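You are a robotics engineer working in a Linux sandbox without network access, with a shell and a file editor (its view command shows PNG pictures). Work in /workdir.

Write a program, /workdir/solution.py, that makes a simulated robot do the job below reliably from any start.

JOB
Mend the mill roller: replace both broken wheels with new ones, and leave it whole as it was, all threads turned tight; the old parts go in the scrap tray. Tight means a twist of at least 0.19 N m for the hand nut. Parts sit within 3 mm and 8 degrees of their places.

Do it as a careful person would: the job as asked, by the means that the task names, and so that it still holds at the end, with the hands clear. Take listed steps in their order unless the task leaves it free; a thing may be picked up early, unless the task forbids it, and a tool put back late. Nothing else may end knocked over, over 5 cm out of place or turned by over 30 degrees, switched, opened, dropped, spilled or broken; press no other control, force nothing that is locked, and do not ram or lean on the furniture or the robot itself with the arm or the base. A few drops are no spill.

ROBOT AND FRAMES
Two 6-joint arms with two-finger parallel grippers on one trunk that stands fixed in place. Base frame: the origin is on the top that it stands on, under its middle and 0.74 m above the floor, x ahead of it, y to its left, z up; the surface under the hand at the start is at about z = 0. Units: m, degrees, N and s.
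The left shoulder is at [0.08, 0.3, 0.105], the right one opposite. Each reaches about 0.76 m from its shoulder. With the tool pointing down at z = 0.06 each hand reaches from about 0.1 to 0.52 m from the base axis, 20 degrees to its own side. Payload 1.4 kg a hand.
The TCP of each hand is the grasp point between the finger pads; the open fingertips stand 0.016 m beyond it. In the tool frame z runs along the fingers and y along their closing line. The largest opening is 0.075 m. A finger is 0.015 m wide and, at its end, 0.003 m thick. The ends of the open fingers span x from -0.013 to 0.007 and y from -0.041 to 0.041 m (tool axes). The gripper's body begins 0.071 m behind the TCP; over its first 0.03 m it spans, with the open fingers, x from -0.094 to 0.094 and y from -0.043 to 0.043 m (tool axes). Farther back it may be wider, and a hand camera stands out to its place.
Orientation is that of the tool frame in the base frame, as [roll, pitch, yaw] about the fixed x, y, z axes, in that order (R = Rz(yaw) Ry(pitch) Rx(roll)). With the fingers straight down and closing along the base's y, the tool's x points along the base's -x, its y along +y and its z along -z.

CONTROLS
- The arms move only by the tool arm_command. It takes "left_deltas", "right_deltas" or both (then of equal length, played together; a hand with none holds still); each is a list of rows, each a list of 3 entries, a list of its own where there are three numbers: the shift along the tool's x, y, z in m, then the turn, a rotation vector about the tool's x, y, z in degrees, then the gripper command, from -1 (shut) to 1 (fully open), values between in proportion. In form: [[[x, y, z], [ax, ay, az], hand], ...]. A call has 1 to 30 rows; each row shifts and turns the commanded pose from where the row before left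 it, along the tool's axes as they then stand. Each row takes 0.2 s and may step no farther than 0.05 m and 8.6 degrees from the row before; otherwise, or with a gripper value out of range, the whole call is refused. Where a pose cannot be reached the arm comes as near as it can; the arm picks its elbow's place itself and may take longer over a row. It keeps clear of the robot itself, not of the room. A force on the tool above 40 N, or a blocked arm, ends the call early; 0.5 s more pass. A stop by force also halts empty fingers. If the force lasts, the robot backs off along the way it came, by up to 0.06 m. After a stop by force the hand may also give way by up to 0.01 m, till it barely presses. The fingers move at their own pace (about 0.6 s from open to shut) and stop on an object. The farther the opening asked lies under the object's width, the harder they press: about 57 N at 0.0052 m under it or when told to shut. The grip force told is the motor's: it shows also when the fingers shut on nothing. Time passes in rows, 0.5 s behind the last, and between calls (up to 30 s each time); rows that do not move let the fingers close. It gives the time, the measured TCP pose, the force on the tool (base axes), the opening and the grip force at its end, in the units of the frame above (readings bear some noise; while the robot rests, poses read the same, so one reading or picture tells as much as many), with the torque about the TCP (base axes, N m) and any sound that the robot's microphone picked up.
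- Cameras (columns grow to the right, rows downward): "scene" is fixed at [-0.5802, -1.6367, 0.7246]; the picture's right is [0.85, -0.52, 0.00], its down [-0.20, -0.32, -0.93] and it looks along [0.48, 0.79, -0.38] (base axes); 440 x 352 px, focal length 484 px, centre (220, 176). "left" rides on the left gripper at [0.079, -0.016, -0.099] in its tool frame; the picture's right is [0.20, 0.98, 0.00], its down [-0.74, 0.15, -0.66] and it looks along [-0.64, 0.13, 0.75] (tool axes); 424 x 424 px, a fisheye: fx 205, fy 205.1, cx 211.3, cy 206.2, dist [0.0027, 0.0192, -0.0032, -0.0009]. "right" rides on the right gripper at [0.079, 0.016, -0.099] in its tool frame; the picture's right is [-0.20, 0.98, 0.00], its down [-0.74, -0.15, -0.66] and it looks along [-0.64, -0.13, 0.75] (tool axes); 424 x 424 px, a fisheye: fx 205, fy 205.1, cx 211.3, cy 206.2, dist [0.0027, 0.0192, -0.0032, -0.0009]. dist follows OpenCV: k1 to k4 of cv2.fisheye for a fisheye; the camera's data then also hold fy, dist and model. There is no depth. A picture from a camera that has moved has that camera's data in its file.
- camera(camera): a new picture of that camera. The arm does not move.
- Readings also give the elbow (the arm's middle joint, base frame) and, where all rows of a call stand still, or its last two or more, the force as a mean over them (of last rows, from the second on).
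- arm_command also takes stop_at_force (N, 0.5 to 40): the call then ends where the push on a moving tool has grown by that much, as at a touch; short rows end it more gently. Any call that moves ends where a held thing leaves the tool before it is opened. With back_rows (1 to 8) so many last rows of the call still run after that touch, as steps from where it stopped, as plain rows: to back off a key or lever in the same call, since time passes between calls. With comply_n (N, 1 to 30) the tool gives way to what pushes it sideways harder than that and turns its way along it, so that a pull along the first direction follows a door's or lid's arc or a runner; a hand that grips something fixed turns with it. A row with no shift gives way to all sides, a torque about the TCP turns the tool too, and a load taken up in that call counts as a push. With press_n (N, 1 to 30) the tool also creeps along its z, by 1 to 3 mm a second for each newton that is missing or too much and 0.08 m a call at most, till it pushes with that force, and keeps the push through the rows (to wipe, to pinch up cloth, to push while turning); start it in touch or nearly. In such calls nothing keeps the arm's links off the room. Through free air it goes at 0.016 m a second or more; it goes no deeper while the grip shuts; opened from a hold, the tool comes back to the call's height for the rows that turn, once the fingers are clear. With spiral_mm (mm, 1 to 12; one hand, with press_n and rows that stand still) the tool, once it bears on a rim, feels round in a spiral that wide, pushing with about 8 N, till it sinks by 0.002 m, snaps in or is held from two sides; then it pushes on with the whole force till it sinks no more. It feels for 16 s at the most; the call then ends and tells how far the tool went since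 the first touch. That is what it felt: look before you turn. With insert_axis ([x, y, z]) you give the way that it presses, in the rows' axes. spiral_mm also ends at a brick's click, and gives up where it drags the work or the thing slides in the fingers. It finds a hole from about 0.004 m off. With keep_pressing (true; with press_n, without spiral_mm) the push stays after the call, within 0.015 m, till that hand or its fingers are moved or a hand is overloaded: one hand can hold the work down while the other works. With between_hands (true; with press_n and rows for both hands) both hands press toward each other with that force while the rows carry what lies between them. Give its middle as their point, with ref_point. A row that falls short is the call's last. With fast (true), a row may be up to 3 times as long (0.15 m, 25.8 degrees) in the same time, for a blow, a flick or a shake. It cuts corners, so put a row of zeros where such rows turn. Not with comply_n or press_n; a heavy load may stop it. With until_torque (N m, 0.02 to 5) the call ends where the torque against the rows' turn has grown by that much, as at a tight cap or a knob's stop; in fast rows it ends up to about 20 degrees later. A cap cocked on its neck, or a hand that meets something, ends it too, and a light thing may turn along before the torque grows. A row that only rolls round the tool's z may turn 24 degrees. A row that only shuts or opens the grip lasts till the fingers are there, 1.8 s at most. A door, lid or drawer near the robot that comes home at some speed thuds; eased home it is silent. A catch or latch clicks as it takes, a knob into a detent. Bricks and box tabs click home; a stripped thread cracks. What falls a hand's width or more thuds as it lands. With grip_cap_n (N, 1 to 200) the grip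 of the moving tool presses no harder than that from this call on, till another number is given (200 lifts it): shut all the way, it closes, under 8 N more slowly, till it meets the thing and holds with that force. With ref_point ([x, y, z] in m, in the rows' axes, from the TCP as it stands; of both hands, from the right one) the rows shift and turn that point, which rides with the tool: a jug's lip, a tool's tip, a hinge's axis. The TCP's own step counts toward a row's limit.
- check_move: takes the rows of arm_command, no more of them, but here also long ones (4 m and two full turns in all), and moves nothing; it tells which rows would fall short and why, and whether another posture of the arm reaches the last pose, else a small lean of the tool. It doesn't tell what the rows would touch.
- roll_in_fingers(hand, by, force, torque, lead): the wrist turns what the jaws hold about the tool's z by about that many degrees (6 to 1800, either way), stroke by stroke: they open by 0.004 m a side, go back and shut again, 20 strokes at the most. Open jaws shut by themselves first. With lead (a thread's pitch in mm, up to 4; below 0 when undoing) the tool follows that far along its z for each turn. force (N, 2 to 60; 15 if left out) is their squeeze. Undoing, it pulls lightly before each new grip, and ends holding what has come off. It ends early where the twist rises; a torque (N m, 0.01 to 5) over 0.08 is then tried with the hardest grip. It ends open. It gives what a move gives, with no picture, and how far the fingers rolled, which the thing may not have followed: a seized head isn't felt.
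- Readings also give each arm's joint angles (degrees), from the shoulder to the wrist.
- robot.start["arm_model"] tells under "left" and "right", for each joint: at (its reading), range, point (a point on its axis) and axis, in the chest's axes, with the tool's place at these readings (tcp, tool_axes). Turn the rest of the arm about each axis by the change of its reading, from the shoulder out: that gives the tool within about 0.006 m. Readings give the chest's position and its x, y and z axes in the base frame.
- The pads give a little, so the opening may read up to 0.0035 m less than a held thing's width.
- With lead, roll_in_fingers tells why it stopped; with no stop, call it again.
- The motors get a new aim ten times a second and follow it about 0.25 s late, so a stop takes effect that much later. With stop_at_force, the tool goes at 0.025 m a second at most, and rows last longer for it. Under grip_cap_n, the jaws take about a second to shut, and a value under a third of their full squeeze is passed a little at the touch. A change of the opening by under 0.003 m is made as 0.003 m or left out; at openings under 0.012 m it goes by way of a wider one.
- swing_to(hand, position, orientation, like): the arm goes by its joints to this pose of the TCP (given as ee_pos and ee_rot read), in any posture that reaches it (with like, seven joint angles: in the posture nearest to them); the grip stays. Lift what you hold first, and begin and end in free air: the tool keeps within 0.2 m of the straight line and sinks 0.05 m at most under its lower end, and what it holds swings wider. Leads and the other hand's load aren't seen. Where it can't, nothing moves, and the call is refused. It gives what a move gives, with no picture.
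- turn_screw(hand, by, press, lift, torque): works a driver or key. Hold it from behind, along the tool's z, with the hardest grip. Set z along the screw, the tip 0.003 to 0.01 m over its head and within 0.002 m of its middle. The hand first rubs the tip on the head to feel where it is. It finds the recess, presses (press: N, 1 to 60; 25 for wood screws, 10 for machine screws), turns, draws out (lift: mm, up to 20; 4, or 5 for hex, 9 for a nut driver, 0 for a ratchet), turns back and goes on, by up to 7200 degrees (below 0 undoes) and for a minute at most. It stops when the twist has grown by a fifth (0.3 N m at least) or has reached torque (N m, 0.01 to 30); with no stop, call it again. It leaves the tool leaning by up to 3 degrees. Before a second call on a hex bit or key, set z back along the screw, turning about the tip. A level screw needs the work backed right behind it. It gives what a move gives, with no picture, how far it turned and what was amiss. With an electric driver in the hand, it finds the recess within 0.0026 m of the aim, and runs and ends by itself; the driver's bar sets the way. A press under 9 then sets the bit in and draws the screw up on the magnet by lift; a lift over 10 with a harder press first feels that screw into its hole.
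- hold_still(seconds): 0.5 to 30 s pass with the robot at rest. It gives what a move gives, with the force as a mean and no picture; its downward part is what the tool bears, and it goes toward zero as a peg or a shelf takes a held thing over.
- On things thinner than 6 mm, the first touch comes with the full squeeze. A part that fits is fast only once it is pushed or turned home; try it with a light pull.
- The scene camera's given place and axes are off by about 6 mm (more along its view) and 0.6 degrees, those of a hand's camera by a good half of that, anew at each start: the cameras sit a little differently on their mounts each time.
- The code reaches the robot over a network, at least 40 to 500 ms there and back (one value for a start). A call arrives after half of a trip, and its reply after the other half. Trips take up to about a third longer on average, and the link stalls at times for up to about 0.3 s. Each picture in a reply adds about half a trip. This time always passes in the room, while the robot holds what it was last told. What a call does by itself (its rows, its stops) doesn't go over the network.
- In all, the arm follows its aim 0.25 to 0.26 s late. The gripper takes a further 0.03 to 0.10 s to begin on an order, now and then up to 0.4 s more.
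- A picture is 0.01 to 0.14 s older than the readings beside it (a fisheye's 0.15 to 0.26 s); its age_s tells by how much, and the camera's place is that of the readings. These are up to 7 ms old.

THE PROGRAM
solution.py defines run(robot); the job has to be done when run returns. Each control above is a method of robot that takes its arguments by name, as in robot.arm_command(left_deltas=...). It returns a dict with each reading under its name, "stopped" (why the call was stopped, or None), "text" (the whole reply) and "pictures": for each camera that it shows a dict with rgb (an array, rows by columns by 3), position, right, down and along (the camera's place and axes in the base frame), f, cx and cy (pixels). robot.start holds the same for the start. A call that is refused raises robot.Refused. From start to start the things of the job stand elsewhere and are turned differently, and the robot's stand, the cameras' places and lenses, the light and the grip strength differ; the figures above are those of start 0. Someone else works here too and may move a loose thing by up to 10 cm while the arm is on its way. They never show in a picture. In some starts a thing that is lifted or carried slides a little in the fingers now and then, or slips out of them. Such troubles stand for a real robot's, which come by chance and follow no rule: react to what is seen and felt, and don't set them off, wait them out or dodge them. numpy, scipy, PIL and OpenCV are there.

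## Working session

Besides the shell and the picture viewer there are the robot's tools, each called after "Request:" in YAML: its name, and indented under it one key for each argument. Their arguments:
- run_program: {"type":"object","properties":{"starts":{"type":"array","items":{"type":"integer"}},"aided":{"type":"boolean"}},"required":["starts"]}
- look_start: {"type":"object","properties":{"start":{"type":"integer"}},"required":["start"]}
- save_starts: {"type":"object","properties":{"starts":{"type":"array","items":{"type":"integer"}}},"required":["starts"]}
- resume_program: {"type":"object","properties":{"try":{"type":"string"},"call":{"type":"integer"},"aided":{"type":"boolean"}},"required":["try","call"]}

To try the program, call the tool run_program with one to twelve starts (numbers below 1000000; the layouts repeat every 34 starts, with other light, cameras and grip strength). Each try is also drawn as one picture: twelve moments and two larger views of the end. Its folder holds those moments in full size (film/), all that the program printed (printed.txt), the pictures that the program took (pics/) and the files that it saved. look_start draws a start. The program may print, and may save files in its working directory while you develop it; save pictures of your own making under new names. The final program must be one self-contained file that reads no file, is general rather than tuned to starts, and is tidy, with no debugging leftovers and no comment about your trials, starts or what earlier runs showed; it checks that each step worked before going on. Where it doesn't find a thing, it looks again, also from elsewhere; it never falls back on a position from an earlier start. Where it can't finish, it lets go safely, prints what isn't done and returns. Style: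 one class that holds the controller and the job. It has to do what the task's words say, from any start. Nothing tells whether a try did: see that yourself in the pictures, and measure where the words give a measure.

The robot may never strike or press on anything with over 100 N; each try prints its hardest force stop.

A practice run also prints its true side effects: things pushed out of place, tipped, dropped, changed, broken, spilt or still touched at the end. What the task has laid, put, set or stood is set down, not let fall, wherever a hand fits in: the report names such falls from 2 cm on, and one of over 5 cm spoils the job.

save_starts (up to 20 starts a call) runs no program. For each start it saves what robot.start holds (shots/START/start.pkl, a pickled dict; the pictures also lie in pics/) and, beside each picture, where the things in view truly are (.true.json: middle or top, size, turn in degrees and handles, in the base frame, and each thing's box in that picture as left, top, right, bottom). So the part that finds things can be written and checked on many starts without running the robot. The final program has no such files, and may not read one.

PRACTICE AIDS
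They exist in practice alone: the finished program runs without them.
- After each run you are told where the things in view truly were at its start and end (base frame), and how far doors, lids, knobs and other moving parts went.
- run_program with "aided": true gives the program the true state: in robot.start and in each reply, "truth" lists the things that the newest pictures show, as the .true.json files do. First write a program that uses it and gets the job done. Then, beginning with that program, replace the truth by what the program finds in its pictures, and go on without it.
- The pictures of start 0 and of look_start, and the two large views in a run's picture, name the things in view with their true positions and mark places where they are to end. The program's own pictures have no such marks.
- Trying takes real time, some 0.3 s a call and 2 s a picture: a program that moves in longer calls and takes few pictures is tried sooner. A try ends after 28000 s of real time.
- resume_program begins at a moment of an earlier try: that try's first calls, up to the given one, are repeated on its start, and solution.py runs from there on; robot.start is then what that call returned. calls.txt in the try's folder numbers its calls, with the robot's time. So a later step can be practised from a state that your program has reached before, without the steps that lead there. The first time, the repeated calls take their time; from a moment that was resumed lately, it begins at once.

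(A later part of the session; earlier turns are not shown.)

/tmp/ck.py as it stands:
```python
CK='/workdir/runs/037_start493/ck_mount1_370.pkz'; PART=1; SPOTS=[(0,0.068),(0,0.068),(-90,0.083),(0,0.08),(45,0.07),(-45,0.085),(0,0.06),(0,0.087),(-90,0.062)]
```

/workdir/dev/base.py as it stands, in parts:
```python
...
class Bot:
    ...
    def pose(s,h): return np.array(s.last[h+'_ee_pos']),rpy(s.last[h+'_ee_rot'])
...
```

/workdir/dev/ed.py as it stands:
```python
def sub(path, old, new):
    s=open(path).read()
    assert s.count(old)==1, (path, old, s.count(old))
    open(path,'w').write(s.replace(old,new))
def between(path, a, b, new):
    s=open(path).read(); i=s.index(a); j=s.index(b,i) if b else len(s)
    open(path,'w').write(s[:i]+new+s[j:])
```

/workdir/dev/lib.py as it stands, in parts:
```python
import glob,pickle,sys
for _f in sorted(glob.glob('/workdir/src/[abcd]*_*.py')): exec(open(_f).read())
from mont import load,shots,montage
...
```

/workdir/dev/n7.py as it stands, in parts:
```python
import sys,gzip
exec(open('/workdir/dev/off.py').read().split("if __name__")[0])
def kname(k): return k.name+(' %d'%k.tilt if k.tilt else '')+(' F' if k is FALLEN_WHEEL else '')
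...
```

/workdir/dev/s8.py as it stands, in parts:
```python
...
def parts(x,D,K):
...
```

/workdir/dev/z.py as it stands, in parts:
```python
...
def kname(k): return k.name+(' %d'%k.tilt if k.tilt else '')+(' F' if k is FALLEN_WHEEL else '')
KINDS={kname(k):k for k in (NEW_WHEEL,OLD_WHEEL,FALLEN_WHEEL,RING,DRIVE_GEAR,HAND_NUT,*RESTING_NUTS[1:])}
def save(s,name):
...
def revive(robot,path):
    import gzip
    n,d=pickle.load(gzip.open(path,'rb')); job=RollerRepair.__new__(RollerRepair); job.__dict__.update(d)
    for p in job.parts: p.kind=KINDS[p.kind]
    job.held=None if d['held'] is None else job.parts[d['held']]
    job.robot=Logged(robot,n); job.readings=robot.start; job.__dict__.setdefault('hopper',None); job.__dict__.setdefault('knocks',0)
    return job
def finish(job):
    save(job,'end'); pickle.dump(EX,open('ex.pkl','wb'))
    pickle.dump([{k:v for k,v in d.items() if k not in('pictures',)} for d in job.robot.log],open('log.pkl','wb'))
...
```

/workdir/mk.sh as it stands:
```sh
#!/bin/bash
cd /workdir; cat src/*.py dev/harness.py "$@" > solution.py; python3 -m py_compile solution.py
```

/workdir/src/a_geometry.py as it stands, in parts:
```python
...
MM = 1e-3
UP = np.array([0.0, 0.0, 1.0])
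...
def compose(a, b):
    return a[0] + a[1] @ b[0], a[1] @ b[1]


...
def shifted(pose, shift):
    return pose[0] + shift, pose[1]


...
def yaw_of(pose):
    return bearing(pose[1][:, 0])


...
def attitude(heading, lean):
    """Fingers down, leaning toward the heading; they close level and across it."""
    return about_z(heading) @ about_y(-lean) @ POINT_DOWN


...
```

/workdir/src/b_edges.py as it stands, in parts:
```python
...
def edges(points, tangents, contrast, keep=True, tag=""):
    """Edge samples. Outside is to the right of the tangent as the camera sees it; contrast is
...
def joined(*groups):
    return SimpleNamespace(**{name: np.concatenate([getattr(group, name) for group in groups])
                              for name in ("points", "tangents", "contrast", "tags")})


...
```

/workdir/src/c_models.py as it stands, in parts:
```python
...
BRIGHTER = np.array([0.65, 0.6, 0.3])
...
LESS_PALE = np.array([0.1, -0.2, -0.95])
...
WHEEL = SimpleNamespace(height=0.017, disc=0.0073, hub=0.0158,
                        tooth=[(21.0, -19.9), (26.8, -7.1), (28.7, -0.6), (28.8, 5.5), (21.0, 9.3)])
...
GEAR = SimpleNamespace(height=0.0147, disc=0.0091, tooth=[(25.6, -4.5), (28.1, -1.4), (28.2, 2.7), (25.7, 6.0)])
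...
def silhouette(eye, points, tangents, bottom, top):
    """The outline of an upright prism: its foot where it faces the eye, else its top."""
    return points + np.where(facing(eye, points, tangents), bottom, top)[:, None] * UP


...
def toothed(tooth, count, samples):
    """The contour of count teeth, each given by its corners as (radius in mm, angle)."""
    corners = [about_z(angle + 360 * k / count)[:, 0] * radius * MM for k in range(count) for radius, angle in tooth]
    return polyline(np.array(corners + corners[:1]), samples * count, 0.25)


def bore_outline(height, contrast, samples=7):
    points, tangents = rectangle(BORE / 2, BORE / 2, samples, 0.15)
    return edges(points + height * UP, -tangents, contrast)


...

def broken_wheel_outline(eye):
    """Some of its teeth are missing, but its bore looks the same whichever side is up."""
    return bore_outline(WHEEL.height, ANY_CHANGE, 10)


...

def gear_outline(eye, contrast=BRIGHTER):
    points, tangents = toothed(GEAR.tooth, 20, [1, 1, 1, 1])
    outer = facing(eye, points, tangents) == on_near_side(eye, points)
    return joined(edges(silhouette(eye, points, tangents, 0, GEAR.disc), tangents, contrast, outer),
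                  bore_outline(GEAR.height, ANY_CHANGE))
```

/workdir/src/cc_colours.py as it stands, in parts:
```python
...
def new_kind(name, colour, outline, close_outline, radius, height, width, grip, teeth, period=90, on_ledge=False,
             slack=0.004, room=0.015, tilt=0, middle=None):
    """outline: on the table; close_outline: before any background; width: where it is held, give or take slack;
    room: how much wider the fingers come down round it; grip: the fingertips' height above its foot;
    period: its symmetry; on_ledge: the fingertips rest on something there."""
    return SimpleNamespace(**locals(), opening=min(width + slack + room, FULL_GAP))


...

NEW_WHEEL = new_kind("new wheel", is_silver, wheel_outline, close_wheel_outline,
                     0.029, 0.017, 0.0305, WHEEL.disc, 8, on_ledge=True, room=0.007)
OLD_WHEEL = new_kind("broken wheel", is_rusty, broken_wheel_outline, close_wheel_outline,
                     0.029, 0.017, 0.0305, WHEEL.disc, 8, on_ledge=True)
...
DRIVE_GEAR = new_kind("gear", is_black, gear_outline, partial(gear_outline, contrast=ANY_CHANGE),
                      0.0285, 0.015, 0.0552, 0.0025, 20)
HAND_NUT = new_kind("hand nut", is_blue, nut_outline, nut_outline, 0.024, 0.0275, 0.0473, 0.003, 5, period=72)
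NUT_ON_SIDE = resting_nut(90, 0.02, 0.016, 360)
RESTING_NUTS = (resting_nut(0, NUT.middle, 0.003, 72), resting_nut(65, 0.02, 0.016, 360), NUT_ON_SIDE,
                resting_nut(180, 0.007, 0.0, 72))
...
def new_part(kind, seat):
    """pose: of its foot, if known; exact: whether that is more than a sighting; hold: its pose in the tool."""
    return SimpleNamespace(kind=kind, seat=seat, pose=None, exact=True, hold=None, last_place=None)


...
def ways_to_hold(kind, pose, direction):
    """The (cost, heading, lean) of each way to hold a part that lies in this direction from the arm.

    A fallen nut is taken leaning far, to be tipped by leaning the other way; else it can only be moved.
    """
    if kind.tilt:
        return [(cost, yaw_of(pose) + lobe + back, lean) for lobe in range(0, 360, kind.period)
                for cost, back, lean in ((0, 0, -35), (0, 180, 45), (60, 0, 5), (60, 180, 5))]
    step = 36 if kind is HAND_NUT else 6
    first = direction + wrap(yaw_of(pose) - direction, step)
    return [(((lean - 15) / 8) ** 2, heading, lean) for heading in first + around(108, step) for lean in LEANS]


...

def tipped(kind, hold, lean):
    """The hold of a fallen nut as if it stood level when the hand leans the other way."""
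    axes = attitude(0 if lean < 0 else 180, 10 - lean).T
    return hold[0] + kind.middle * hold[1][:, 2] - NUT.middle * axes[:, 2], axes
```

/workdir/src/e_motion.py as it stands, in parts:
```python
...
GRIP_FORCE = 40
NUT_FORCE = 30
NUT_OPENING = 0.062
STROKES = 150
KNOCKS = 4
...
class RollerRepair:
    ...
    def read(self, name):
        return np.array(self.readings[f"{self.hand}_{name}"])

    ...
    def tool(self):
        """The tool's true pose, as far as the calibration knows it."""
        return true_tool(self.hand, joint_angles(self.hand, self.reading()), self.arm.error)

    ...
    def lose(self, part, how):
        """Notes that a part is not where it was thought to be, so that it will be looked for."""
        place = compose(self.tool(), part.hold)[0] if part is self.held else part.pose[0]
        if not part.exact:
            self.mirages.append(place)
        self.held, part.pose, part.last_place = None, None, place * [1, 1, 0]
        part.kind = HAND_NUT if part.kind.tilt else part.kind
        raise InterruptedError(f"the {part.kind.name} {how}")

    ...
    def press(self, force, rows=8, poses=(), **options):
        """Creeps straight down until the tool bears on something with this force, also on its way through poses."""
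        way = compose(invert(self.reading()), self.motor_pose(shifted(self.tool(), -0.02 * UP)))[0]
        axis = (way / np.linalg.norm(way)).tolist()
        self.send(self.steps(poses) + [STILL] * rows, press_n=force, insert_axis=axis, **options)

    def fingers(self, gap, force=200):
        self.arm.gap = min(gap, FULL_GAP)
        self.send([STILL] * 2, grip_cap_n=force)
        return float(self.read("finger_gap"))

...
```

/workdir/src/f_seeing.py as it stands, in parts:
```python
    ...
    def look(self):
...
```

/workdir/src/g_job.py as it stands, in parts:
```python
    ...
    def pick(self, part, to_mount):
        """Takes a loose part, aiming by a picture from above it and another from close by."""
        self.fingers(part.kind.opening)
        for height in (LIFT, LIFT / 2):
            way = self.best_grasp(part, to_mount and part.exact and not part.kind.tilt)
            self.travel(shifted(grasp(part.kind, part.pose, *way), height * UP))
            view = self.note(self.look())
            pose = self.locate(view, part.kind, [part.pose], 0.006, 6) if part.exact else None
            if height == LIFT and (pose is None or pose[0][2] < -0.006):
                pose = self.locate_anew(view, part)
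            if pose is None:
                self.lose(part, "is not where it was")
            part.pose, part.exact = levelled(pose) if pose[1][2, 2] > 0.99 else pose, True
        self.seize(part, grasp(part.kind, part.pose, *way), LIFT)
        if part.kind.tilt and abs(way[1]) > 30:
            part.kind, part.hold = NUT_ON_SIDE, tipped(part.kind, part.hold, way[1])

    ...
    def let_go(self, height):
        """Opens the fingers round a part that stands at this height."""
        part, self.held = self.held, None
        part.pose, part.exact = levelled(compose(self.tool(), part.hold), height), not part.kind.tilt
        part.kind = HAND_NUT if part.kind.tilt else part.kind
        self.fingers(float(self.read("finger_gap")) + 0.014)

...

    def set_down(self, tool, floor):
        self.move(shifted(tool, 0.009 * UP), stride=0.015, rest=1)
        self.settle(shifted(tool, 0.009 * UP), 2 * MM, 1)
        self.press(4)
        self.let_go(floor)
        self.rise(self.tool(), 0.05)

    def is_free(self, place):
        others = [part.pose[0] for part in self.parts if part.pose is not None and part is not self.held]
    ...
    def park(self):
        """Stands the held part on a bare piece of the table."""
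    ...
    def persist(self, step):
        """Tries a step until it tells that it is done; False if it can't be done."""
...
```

```bash
cd /workdir && rm -rf src_v9 && cp -r src src_v9 && cat > /tmp/e3.py <<'E'
exec(open('/workdir/dev/ed.py').read())
S='/workdir/src/'
sub(S+'c_models.py','''def broken_wheel_outline(eye):''','''def upturned_wheel_outline(eye):
    points, tangents = toothed([(radius, -angle) for radius, angle in WHEEL.tooth[::-1]], 8, [3, 1, 2, 2, 3])
    return joined(edges(points + WHEEL.height * UP, tangents, LESS_PALE), bore_outline(WHEEL.height, LESS_PALE))


def broken_wheel_outline(eye):''')
sub(S+'c_models.py','def gear_outline(eye, contrast=BRIGHTER):','def gear_outline(eye, contrast=BRIGHTER, raised=0.0):')
sub(S+'c_models.py','silhouette(eye, points, tangents, 0, GEAR.disc)','silhouette(eye, points, tangents, raised, raised + GEAR.disc)')
sub(S+'cc_colours.py','slack=0.004, room=0.015, tilt=0, middle=None):','slack=0.004, room=0.015, tilt=0, middle=None, upturned=None):')
sub(S+'cc_colours.py','''    period: its symmetry; on_ledge: the fingertips rest on something there."""''','''    period: its symmetry; on_ledge: the fingertips rest on something there; upturned: its kind when upside down."""''')
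sub(S+'cc_colours.py','''NEW_WHEEL = new_kind("new wheel", is_silver, wheel_outline, close_wheel_outline,
                     0.029, 0.017, 0.0305, WHEEL.disc, 8, on_ledge=True, room=0.007)
''','''UPTURNED_WHEEL = new_kind("new wheel", is_silver, upturned_wheel_outline, None,
                          0.029, 0.017, 0.0555, 0.005, 8, tilt=180, middle=0.0133)
UPTURNED_GEAR = new_kind("gear", is_black, partial(gear_outline, raised=GEAR.height - GEAR.disc), None,
                         0.0285, 0.015, 0.0552, 0.003, 20, tilt=180, middle=0.01)
NEW_WHEEL = new_kind("new wheel", is_silver, wheel_outline, close_wheel_outline,
                     0.029, 0.017, 0.0305, WHEEL.disc, 8, on_ledge=True, room=0.007, upturned=UPTURNED_WHEEL)
''')
sub(S+'cc_colours.py','0.0285, 0.015, 0.0552, 0.0025, 20)','0.0285, 0.015, 0.0552, 0.0025, 20, upturned=UPTURNED_GEAR)')
sub(S+'cc_colours.py','''    """pose: of its foot, if known; exact: whether that is more than a sighting; hold: its pose in the tool."""
    return SimpleNamespace(kind=kind, seat=seat,''','''    """pose: of its foot, if known; exact: whether that is more than a sighting; hold: its pose in the tool."""
    return SimpleNamespace(kind=kind, upright=kind, seat=seat,''')
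sub(S+'cc_colours.py','''    A fallen nut is taken leaning far, to be tipped by leaning the other way; else it can only be moved.
''','''    What has fallen over is taken leaning far, to be tipped by leaning the other way; else it can only be moved.
''')
sub(S+'cc_colours.py','for lobe in range(0, 360, kind.period)','for lobe in range(0, 360, min(kind.period, 360 // kind.teeth))')
sub(S+'cc_colours.py','''        return [(cost, yaw_of(pose) + lobe + back, lean) for lobe in''','''        return [(cost, yaw_of(pose) + lobe + back, lean)
                for lobe in''')
sub(S+'cc_colours.py','''    if kind.tilt:
        ahead = 0.007 * (slant - along_lobe * math.cos(math.radians(kind.tilt)))
''','''    if kind.tilt:
        ahead = 0.007 * (slant - (kind.colour is is_blue) * along_lobe * math.cos(math.radians(kind.tilt)))
''')
between(S+'cc_colours.py','def tipped(',None,'''def tipped(kind, hold, lean):
    """The kind and hold of what has fallen over, as it will stand on its edge when the hand leans the other way."""
    axes = attitude(0 if lean < 0 else 180, 10 - lean).T
    on_edge = NUT_ON_SIDE if kind.colour is is_blue else SimpleNamespace(**{**vars(kind), "tilt": 90, "middle": kind.radius})
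    return on_edge, (hold[0] + kind.middle * hold[1][:, 2] - on_edge.middle * axes[:, 2], axes)
''')
sub(S+'g_job.py','part.kind, part.hold = NUT_ON_SIDE, tipped(part.kind, part.hold, way[1])','part.kind, part.hold = tipped(part.kind, part.hold, way[1])')
for f in ('g_job.py','e_motion.py'): sub(S+f,'part.kind = HAND_NUT if part.kind.tilt else part.kind','part.kind = part.upright if part.kind.tilt else part.kind')
sub(S+'g_job.py','''        self.press(4)
        self.let_go(floor)
''','''        self.press(4)
        if self.held.kind.tilt == 90 and self.held.upright.upturned:
            self.roll_over()
        self.let_go(floor)
''')
sub(S+'g_job.py','''    def set_down(self, tool, floor):''','''    def roll_over(self):
        """Lays a disc that stands on its edge flat on the table; it pivots between the lightly shut fingers."""
        self.fingers(0, PIVOT_FORCE)
        way = -compose(self.tool(), self.held.hold)[1][:, 0]
        self.press(6, rows=12, poses=[shifted(self.tool(), distance * way) for distance in np.linspace(0, 0.03, 11)])

    def set_down(self, tool, floor):''')
sub(S+'e_motion.py','NUT_FORCE = 30\n','NUT_FORCE = 30\nPIVOT_FORCE = 10\n')
# dev
for f in ('z.py','n7.py'):
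    sub('/workdir/dev/'+f,'HAND_NUT,*RESTING_NUTS[1:])}','HAND_NUT,UPTURNED_GEAR,UPTURNED_WHEEL,*RESTING_NUTS[1:])}')
E
python3 /tmp/e3.py; grep -n "RESTING_NUTS\[1" dev/*.py | cut -c1-60; cat > dev/flip.py <<'E'
def run(robot):
    job=revive(robot,CK); part=job.parts[PART]
    for p in job.parts: p.upright=p.kind
    up=part.kind; down=up.upturned
    fake=SimpleNamespace(**{**vars(down),'outline':up.outline,'grip':0.0005,'middle':0.005,'tilt':179}); KINDS[kname(fake)]=fake
    KINDS[up.name+' 90']=down
    try:
        for k in range(N):
            part.kind=(fake,down)[k%2]
            job.pick(part,False); print('picked',k,job.robot.n)
            job.park(); print('parked',k,job.robot.n,part.pose[0]/MM,job.read('finger_gap'))
            job.look()
        job.persist(job.withdraw)
    except Exception: print(traceback.format_exc()[-900:])
    finally: finish(job)
E
printf "CK='/workdir/runs/037_start493/ck_mount1_370.pkz'; PART=1; N=4\n" > /tmp/ck.py && ./mk.sh dev/z.py /tmp/ck.py dev/flip.py
```

```text
dev/n7.py:4:KINDS={kname(k):k for k in (NEW_WHEEL,OLD_WHEEL,
dev/z.py:58:KINDS={kname(k):k for k in (NEW_WHEEL,OLD_WHEEL,
```

Request:
resume_program:
  try: "037_start493"
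  call: 370

```text
start 493: the program crashed; ended at 777 s after 44 calls; force stops 0; side effects: none; picture: runs/044_start493/film.png
truly, at the start (base frame, m): crusher wheel middle [0.194, 0.159, 0.034], turned 45.0 degrees; crusher wheel middle [0.194, 0.159, 0.061], turned 45.0 degrees; crusher wheel middle [0.169, -0.071, 0.009], turned -46.0 degrees; crusher wheel middle [0.277, 0.035, 0.009], turned 134.0 degrees; drive gear middle [0.194, 0.159, 0.141], turned 45.0 degrees; hand nut middle [0.196, 0.158, 0.163], turned 45.0 degrees; broken wheel middle [0.194, 0.159, 0.088], turned 45.0 degrees; broken wheel middle [0.194, 0.159, 0.115], turned 45.0 degrees; scrap top [0.431, 0.346, 0.004], turned 45.0 degrees; scrap tray middle [0.431, 0.346, 0.015], turned 45.0 degrees; leaflet middle [0.247, 0.558, 0.133], turned 29.0 degrees
truly, at the end (base frame, m): crusher wheel middle [0.195, 0.159, 0.035], turned 45.0 degrees; spacer middle [0.195, 0.159, 0.048], turned 45.0 degrees; crusher wheel middle [0.195, 0.159, 0.061], turned 45.0 degrees; spacer middle [0.195, 0.159, 0.075], turned 45.0 degrees; crusher wheel middle [0.194, 0.159, 0.088], turned -45.0 degrees; spacer middle [0.194, 0.159, 0.102], turned 46.0 degrees; crusher wheel middle [0.195, 0.159, 0.115], turned 135.0 degrees; spacer middle [0.195, 0.159, 0.128], turned 46.0 degrees; drive gear middle [0.098, 0.014, 0.008], turned 23.0 degrees; hand nut middle [0.332, 0.225, 0.014], turned 3.0 degrees; broken wheel middle [0.41, 0.323, 0.013], turned 109.0 degrees; broken wheel middle [0.46, 0.373, 0.013], turned 116.0 degrees; scrap tray middle [0.431, 0.346, 0.015], turned 45.0 degrees
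picked 0 380
parked 0 389 [183.7  -19.59   0.  ] 0.0691
picked 1 401
parked 1 410 [147.    32.93   0.  ] 0.0698
Traceback (most recent call last):
  File "solution.py", line 2001, in run
    job.pick(part,False); print('picked',k,job.robot.n)
    ~~~~~~~~^^^^^^^^^^^^
  File "solution.py", line 1487, in pick
    self.lose(part, "is not where it was")
    ~~~~~~~~~^^^^^^^^^^^^^^^^^^^^^^^^^^^^^
  File "solution.py", line 1942, in lose
    f1(s,p,how)
    ~~^^^^^^^^^
  File "solution.py", line 1059, in lose
    raise InterruptedError(f"the {part.kind.name} {how}")
InterruptedError: the gear is not where it was

Traceback (most recent call last):
  File "solution.py", line 2006, in run
    finally: finish(job)
             ~~~~~~^^^^^
  File "solution.py", line 1983, in finish
    save(job,'end'); pickle.dump(EX,open('ex.pkl','wb'))
    ~~~~^^^^^^^^^^^
  File "solution.py", line 1974, in save
    pickle.dump((s.robot.n,d),gzip.open(f'ck_{name}.pkz','wb',1))
    ~~~~~~~~~~~^^^^^^^^^^^^^^^^^^^^^^^^^^^^^^^^^^^^^^^^^^^^^^^^^^
_pickle.PicklingError: Can't pickle <function is_blue at 0x7f39363c19e0>: import of module '<run_path>' failed
```

```bash
cd /workdir && ls && ls runs | tail -15 && ls runs/044_start493 && cat runs/044_start493/printed.txt | tail -40 && wc -l src/*.py
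```

```text
__pycache__
dev
mk.sh
pics
runs
shots
solution.py
src
src_v4
src_v5
src_v6
src_v7
src_v8
src_v9
start0
summ.py
037_start490
037_start492
037_start493
037_start494
037_start496
037_start500
037_start503
037_start508
038_start493
039_start493
040_start493
041_start493
042_start493
043_start493
044_start493
calls.txt
ck_end.pkz
film
film.png
pics
printed.txt
solution.py
trace.txt
picked 0 380
parked 0 389 [183.7  -19.59   0.  ] 0.0691
picked 1 401
parked 1 410 [147.    32.93   0.  ] 0.0698
Traceback (most recent call last):
  File "solution.py", line 2001, in run
    job.pick(part,False); print('picked',k,job.robot.n)
    ~~~~~~~~^^^^^^^^^^^^
  File "solution.py", line 1487, in pick
    self.lose(part, "is not where it was")
    ~~~~~~~~~^^^^^^^^^^^^^^^^^^^^^^^^^^^^^
  File "solution.py", line 1942, in lose
    f1(s,p,how)
    ~~^^^^^^^^^
  File "solution.py", line 1059, in lose
    raise InterruptedError(f"the {part.kind.name} {how}")
InterruptedError: the gear is not where it was

Traceback (most recent call last):
  File "solution.py", line 2006, in run
    finally: finish(job)
             ~~~~~~^^^^^
  File "solution.py", line 1983, in finish
    save(job,'end'); pickle.dump(EX,open('ex.pkl','wb'))
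    ~~~~^^^^^^^^^^^
  File "solution.py", line 1974, in save
    pickle.dump((s.robot.n,d),gzip.open(f'ck_{name}.pkz','wb',1))
    ~~~~~~~~~~~^^^^^^^^^^^^^^^^^^^^^^^^^^^^^^^^^^^^^^^^^^^^^^^^^^
_pickle.PicklingError: Can't pickle <function is_blue at 0x7f39363c19e0>: import of module '<run_path>' failed
  202 src/a_geometry.py
  202 src/b_edges.py
  186 src/c_models.py
  165 src/cc_colours.py
   67 src/cd_calibration.py
  154 src/d_space.py
  249 src/e_motion.py
  177 src/f_seeing.py
  451 src/g_job.py
 1853 total
```

```bash
cd /workdir && diff -r src_v9 src; cat dev/flip.py; cat dev/z.py; cat mk.sh
```

```text
diff -r src_v9/c_models.py src/c_models.py
165a166,170
> def upturned_wheel_outline(eye):
>     points, tangents = toothed([(radius, -angle) for radius, angle in WHEEL.tooth[::-1]], 8, [3, 1, 2, 2, 3])
>     return joined(edges(points + WHEEL.height * UP, tangents, LESS_PALE), bore_outline(WHEEL.height, LESS_PALE))
> 
> 
177c182
< def gear_outline(eye, contrast=BRIGHTER):
---
> def gear_outline(eye, contrast=BRIGHTER, raised=0.0):
180c185
<     return joined(edges(silhouette(eye, points, tangents, 0, GEAR.disc), tangents, contrast, outer),
---
>     return joined(edges(silhouette(eye, points, tangents, raised, raised + GEAR.disc), tangents, contrast, outer),
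diff -r src_v9/cc_colours.py src/cc_colours.py
61c61
<              slack=0.004, room=0.015, tilt=0, middle=None):
---
>              slack=0.004, room=0.015, tilt=0, middle=None, upturned=None):
64c64
<     period: its symmetry; on_ledge: the fingertips rest on something there."""
---
>     period: its symmetry; on_ledge: the fingertips rest on something there; upturned: its kind when upside down."""
74a75,78
> UPTURNED_WHEEL = new_kind("new wheel", is_silver, upturned_wheel_outline, None,
>                           0.029, 0.017, 0.0555, 0.005, 8, tilt=180, middle=0.0133)
> UPTURNED_GEAR = new_kind("gear", is_black, partial(gear_outline, raised=GEAR.height - GEAR.disc), None,
>                          0.0285, 0.015, 0.0552, 0.003, 20, tilt=180, middle=0.01)
76c80
<                      0.029, 0.017, 0.0305, WHEEL.disc, 8, on_ledge=True, room=0.007)
---
>                      0.029, 0.017, 0.0305, WHEEL.disc, 8, on_ledge=True, room=0.007, upturned=UPTURNED_WHEEL)
84c88
<                       0.0285, 0.015, 0.0552, 0.0025, 20)
---
>                       0.0285, 0.015, 0.0552, 0.0025, 20, upturned=UPTURNED_GEAR)
102c106
<     return SimpleNamespace(kind=kind, seat=seat, pose=None, exact=True, hold=None, last_place=None)
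---
>     return SimpleNamespace(kind=kind, upright=kind, seat=seat, pose=None, exact=True, hold=None, last_place=None)
135c139
<     A fallen nut is taken leaning far, to be tipped by leaning the other way; else it can only be moved.
---
>     What has fallen over is taken leaning far, to be tipped by leaning the other way; else it can only be moved.
138c142,143
<         return [(cost, yaw_of(pose) + lobe + back, lean) for lobe in range(0, 360, kind.period)
---
>         return [(cost, yaw_of(pose) + lobe + back, lean)
>                 for lobe in range(0, 360, min(kind.period, 360 // kind.teeth))
151c156
<         ahead = 0.007 * (slant - along_lobe * math.cos(math.radians(kind.tilt)))
---
>         ahead = 0.007 * (slant - (kind.colour is is_blue) * along_lobe * math.cos(math.radians(kind.tilt)))
157c162
<     """The hold of a fallen nut as if it stood level when the hand leans the other way."""
---
>     """The kind and hold of what has fallen over, as it will stand on its edge when the hand leans the other way."""
159c164,165
<     return hold[0] + kind.middle * hold[1][:, 2] - NUT.middle * axes[:, 2], axes
---
>     on_edge = NUT_ON_SIDE if kind.colour is is_blue else SimpleNamespace(**{**vars(kind), "tilt": 90, "middle": kind.radius})
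>     return on_edge, (hold[0] + kind.middle * hold[1][:, 2] - on_edge.middle * axes[:, 2], axes)
diff -r src_v9/e_motion.py src/e_motion.py
11a12
> PIVOT_FORCE = 10
81c82
<         part.kind = HAND_NUT if part.kind.tilt else part.kind
---
>         part.kind = part.upright if part.kind.tilt else part.kind
diff -r src_v9/g_job.py src/g_job.py
89c89
<             part.kind, part.hold = NUT_ON_SIDE, tipped(part.kind, part.hold, way[1])
---
>             part.kind, part.hold = tipped(part.kind, part.hold, way[1])
103c103
<         part.kind = HAND_NUT if part.kind.tilt else part.kind
---
>         part.kind = part.upright if part.kind.tilt else part.kind
120a121,126
>     def roll_over(self):
>         """Lays a disc that stands on its edge flat on the table; it pivots between the lightly shut fingers."""
>         self.fingers(0, PIVOT_FORCE)
>         way = -compose(self.tool(), self.held.hold)[1][:, 0]
>         self.press(6, rows=12, poses=[shifted(self.tool(), distance * way) for distance in np.linspace(0, 0.03, 11)])
> 
124a131,132
>         if self.held.kind.tilt == 90 and self.held.upright.upturned:
>             self.roll_over()
def run(robot):
    job=revive(robot,CK); part=job.parts[PART]
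    for p in job.parts: p.upright=p.kind
    up=part.kind; down=up.upturned
    fake=SimpleNamespace(**{**vars(down),'outline':up.outline,'grip':0.0005,'middle':0.005,'tilt':179}); KINDS[kname(fake)]=fake
    KINDS[up.name+' 90']=down
    try:
        for k in range(N):
            part.kind=(fake,down)[k%2]
            job.pick(part,False); print('picked',k,job.robot.n)
            job.park(); print('parked',k,job.robot.n,part.pose[0]/MM,job.read('finger_gap'))
            job.look()
        job.persist(job.withdraw)
    except Exception: print(traceback.format_exc()[-900:])
    finally: finish(job)
import traceback, functools
def instrument():
    C=RollerRepair
    def wrap_(name,after):
        f=getattr(C,name)
        @functools.wraps(f)
        def g(self,*a,**k):
            r=f(self,*a,**k); after(self,r,*a,**k); return r
        setattr(C,name,g)
    def T(s): return '%4d %4.0fs'%(s.robot.n,s.readings.get('time_s',0))
    def P(p): return '(%.1f %.1f %.1f|%.1f t%.1f)'%(*(p[0]/MM),yaw_of(p),tilt_of(p)) if p is not None else None
    def log(*a): print(*a,file=LOG,flush=True)
    def ex(s,r,view,o,poses,span,swing,*a):
        pose=poses[0]
        kind=[k for k in KINDS.values() if o in (k.outline,k.close_outline)][0]
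        f=max(FITS[-len(poses)*(len(a[1]) if len(a)>1 else 1):],key=lambda f:f.good); del FITS[:]; log(T(s),'examine#%d'%len(EX),kname(kind),'HELD' if s.held else 'exp',P(pose),'got',P(f.pose),'share %.2f good %d'%(f.share,f.good),'' if r is not None else 'REJECT')
        v=SimpleNamespace(**vars(view)); EX.append((v,kname(kind),pose,bool(s.held),swing,f.pose))
    wrap_('examine',ex)
    wrap_('calibrate',lambda s,r,*a:log(T(s),'calibrate',r,s.hand,P(s.roller),s.arm.error.round(1)))
    wrap_('seen_on_shaft',lambda s,r,p:log(T(s),'on shaft',p.kind.name,P(r)))
    wrap_('survey',lambda s,r,*a:log(T(s),'survey tray',P(s.tray)))
    f2=C.find
    def find(s,p):
        was=p.pose; f2(s,p)
        if was is None: log(T(s),'find',p.kind.name,P(p.pose))
    C.find=find
    wrap_('best_grasp',lambda s,r,p,m:log(T(s),'grasp',p.kind.name,'roll %.0f lean %d'%(wrap(r[0]-azimuth(s.hand,p.pose[0])),r[1])))
    wrap_('nut_range',lambda s,r:log(T(s),'nut range',r[0],np.array(r[1:])-azimuth(s.hand,s.roller[0])))
    wrap_('take',lambda s,r,p:log(T(s),'take gap %.1f'%(s.read('finger_gap')/MM),'at',P(p.pose),'hold',p.hold[0]/MM))
    wrap_('press',lambda s,r,*a,**k:log(T(s),'press',a,{x:y for x,y in k.items() if x!='poses'},P(compose(s.tool(),s.held.hold)) if s.held else '',s.read('force')))
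    f1=C.lose
    def lose(s,p,how):
        if s.held: log(T(s),'SLIP',s.held.kind.name,P(compose(s.tool(),s.held.hold)))
        f1(s,p,how)
    C.lose=lose
    wrap_('turn_nut',lambda s,r,n,a,**k:log(T(s),'turn %.0f'%a,P(n.pose),'T %.2f'%s.read('ft_torque')[2],s.read('force'),(r or '')[28:60]))
    wrap_('nut_is_free',lambda s,r:r and log(T(s),'nut free'))
    f0=C.send
    def send(s,*a,**k):
        r=f0(s,*a,**k)
        if r and 'torque' not in r: log(T(s),'STOP',r[:110],P(s.tool()))
        for key in s.readings:
            if 'out of reach' in key: log(T(s),'OOR',str(s.readings[key])[:120],P(s.tool()))
        snd=[l[:100] for l in s.readings['text'].split('\n') if any(w in l for w in('sound','heard','thud','click','crack'))]
        if snd: log(T(s),snd)
        return r
    C.send=send
    for n in ('remove','mount'):
        def mk(n):
            f=getattr(C,n)
            def g(s,p):
                i=[q is p for q in s.parts].index(True); log(T(s),'==',n,p.kind.name,i); save(s,'%s%d_%d'%(n,i,s.robot.n))
                try: return f(s,p)
                except InterruptedError as e: log(T(s),'TROUBLE',e); raise
            setattr(C,n,g)
        mk(n)
def kname(k): return k.name+(' %d'%k.tilt if k.tilt else '')+(' F' if k is FALLEN_WHEEL else '')
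KINDS={kname(k):k for k in (NEW_WHEEL,OLD_WHEEL,FALLEN_WHEEL,RING,DRIVE_GEAR,HAND_NUT,UPTURNED_GEAR,UPTURNED_WHEEL,*RESTING_NUTS[1:])}
def save(s,name):
    import copy
    d={k:v for k,v in s.__dict__.items() if k not in('robot','last_fit','readings')}
    ps=[SimpleNamespace(**{**vars(p),'kind':kname(p.kind)}) for p in s.parts]
    d['held']=[p is s.held for p in s.parts].index(True) if s.held else None; d['parts']=ps
    if s.chart is not None: d['chart']=SimpleNamespace(**{k:(v.astype(np.float32) if v.dtype==float else v) for k,v in vars(s.chart).items()})
    import gzip
    pickle.dump((s.robot.n,d),gzip.open(f'ck_{name}.pkz','wb',1))
def revive(robot,path):
    import gzip
    n,d=pickle.load(gzip.open(path,'rb')); job=RollerRepair.__new__(RollerRepair); job.__dict__.update(d)
    for p in job.parts: p.kind=KINDS[p.kind]
    job.held=None if d['held'] is None else job.parts[d['held']]
    job.robot=Logged(robot,n); job.readings=robot.start; job.__dict__.setdefault('hopper',None); job.__dict__.setdefault('knocks',0)
    return job
def finish(job):
    save(job,'end'); pickle.dump(EX,open('ex.pkl','wb'))
    pickle.dump([{k:v for k,v in d.items() if k not in('pictures',)} for d in job.robot.log],open('log.pkl','wb'))
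FITS=[]
_fp=fit_pose
def fit_pose(*a,**k):
    FITS.append(_fp(*a,**k)); return FITS[-1]
EX=[]; LOG=open('trace.txt','w')
instrument()
#!/bin/bash
cd /workdir; cat src/*.py dev/harness.py "$@" > solution.py; python3 -m py_compile solution.py
```

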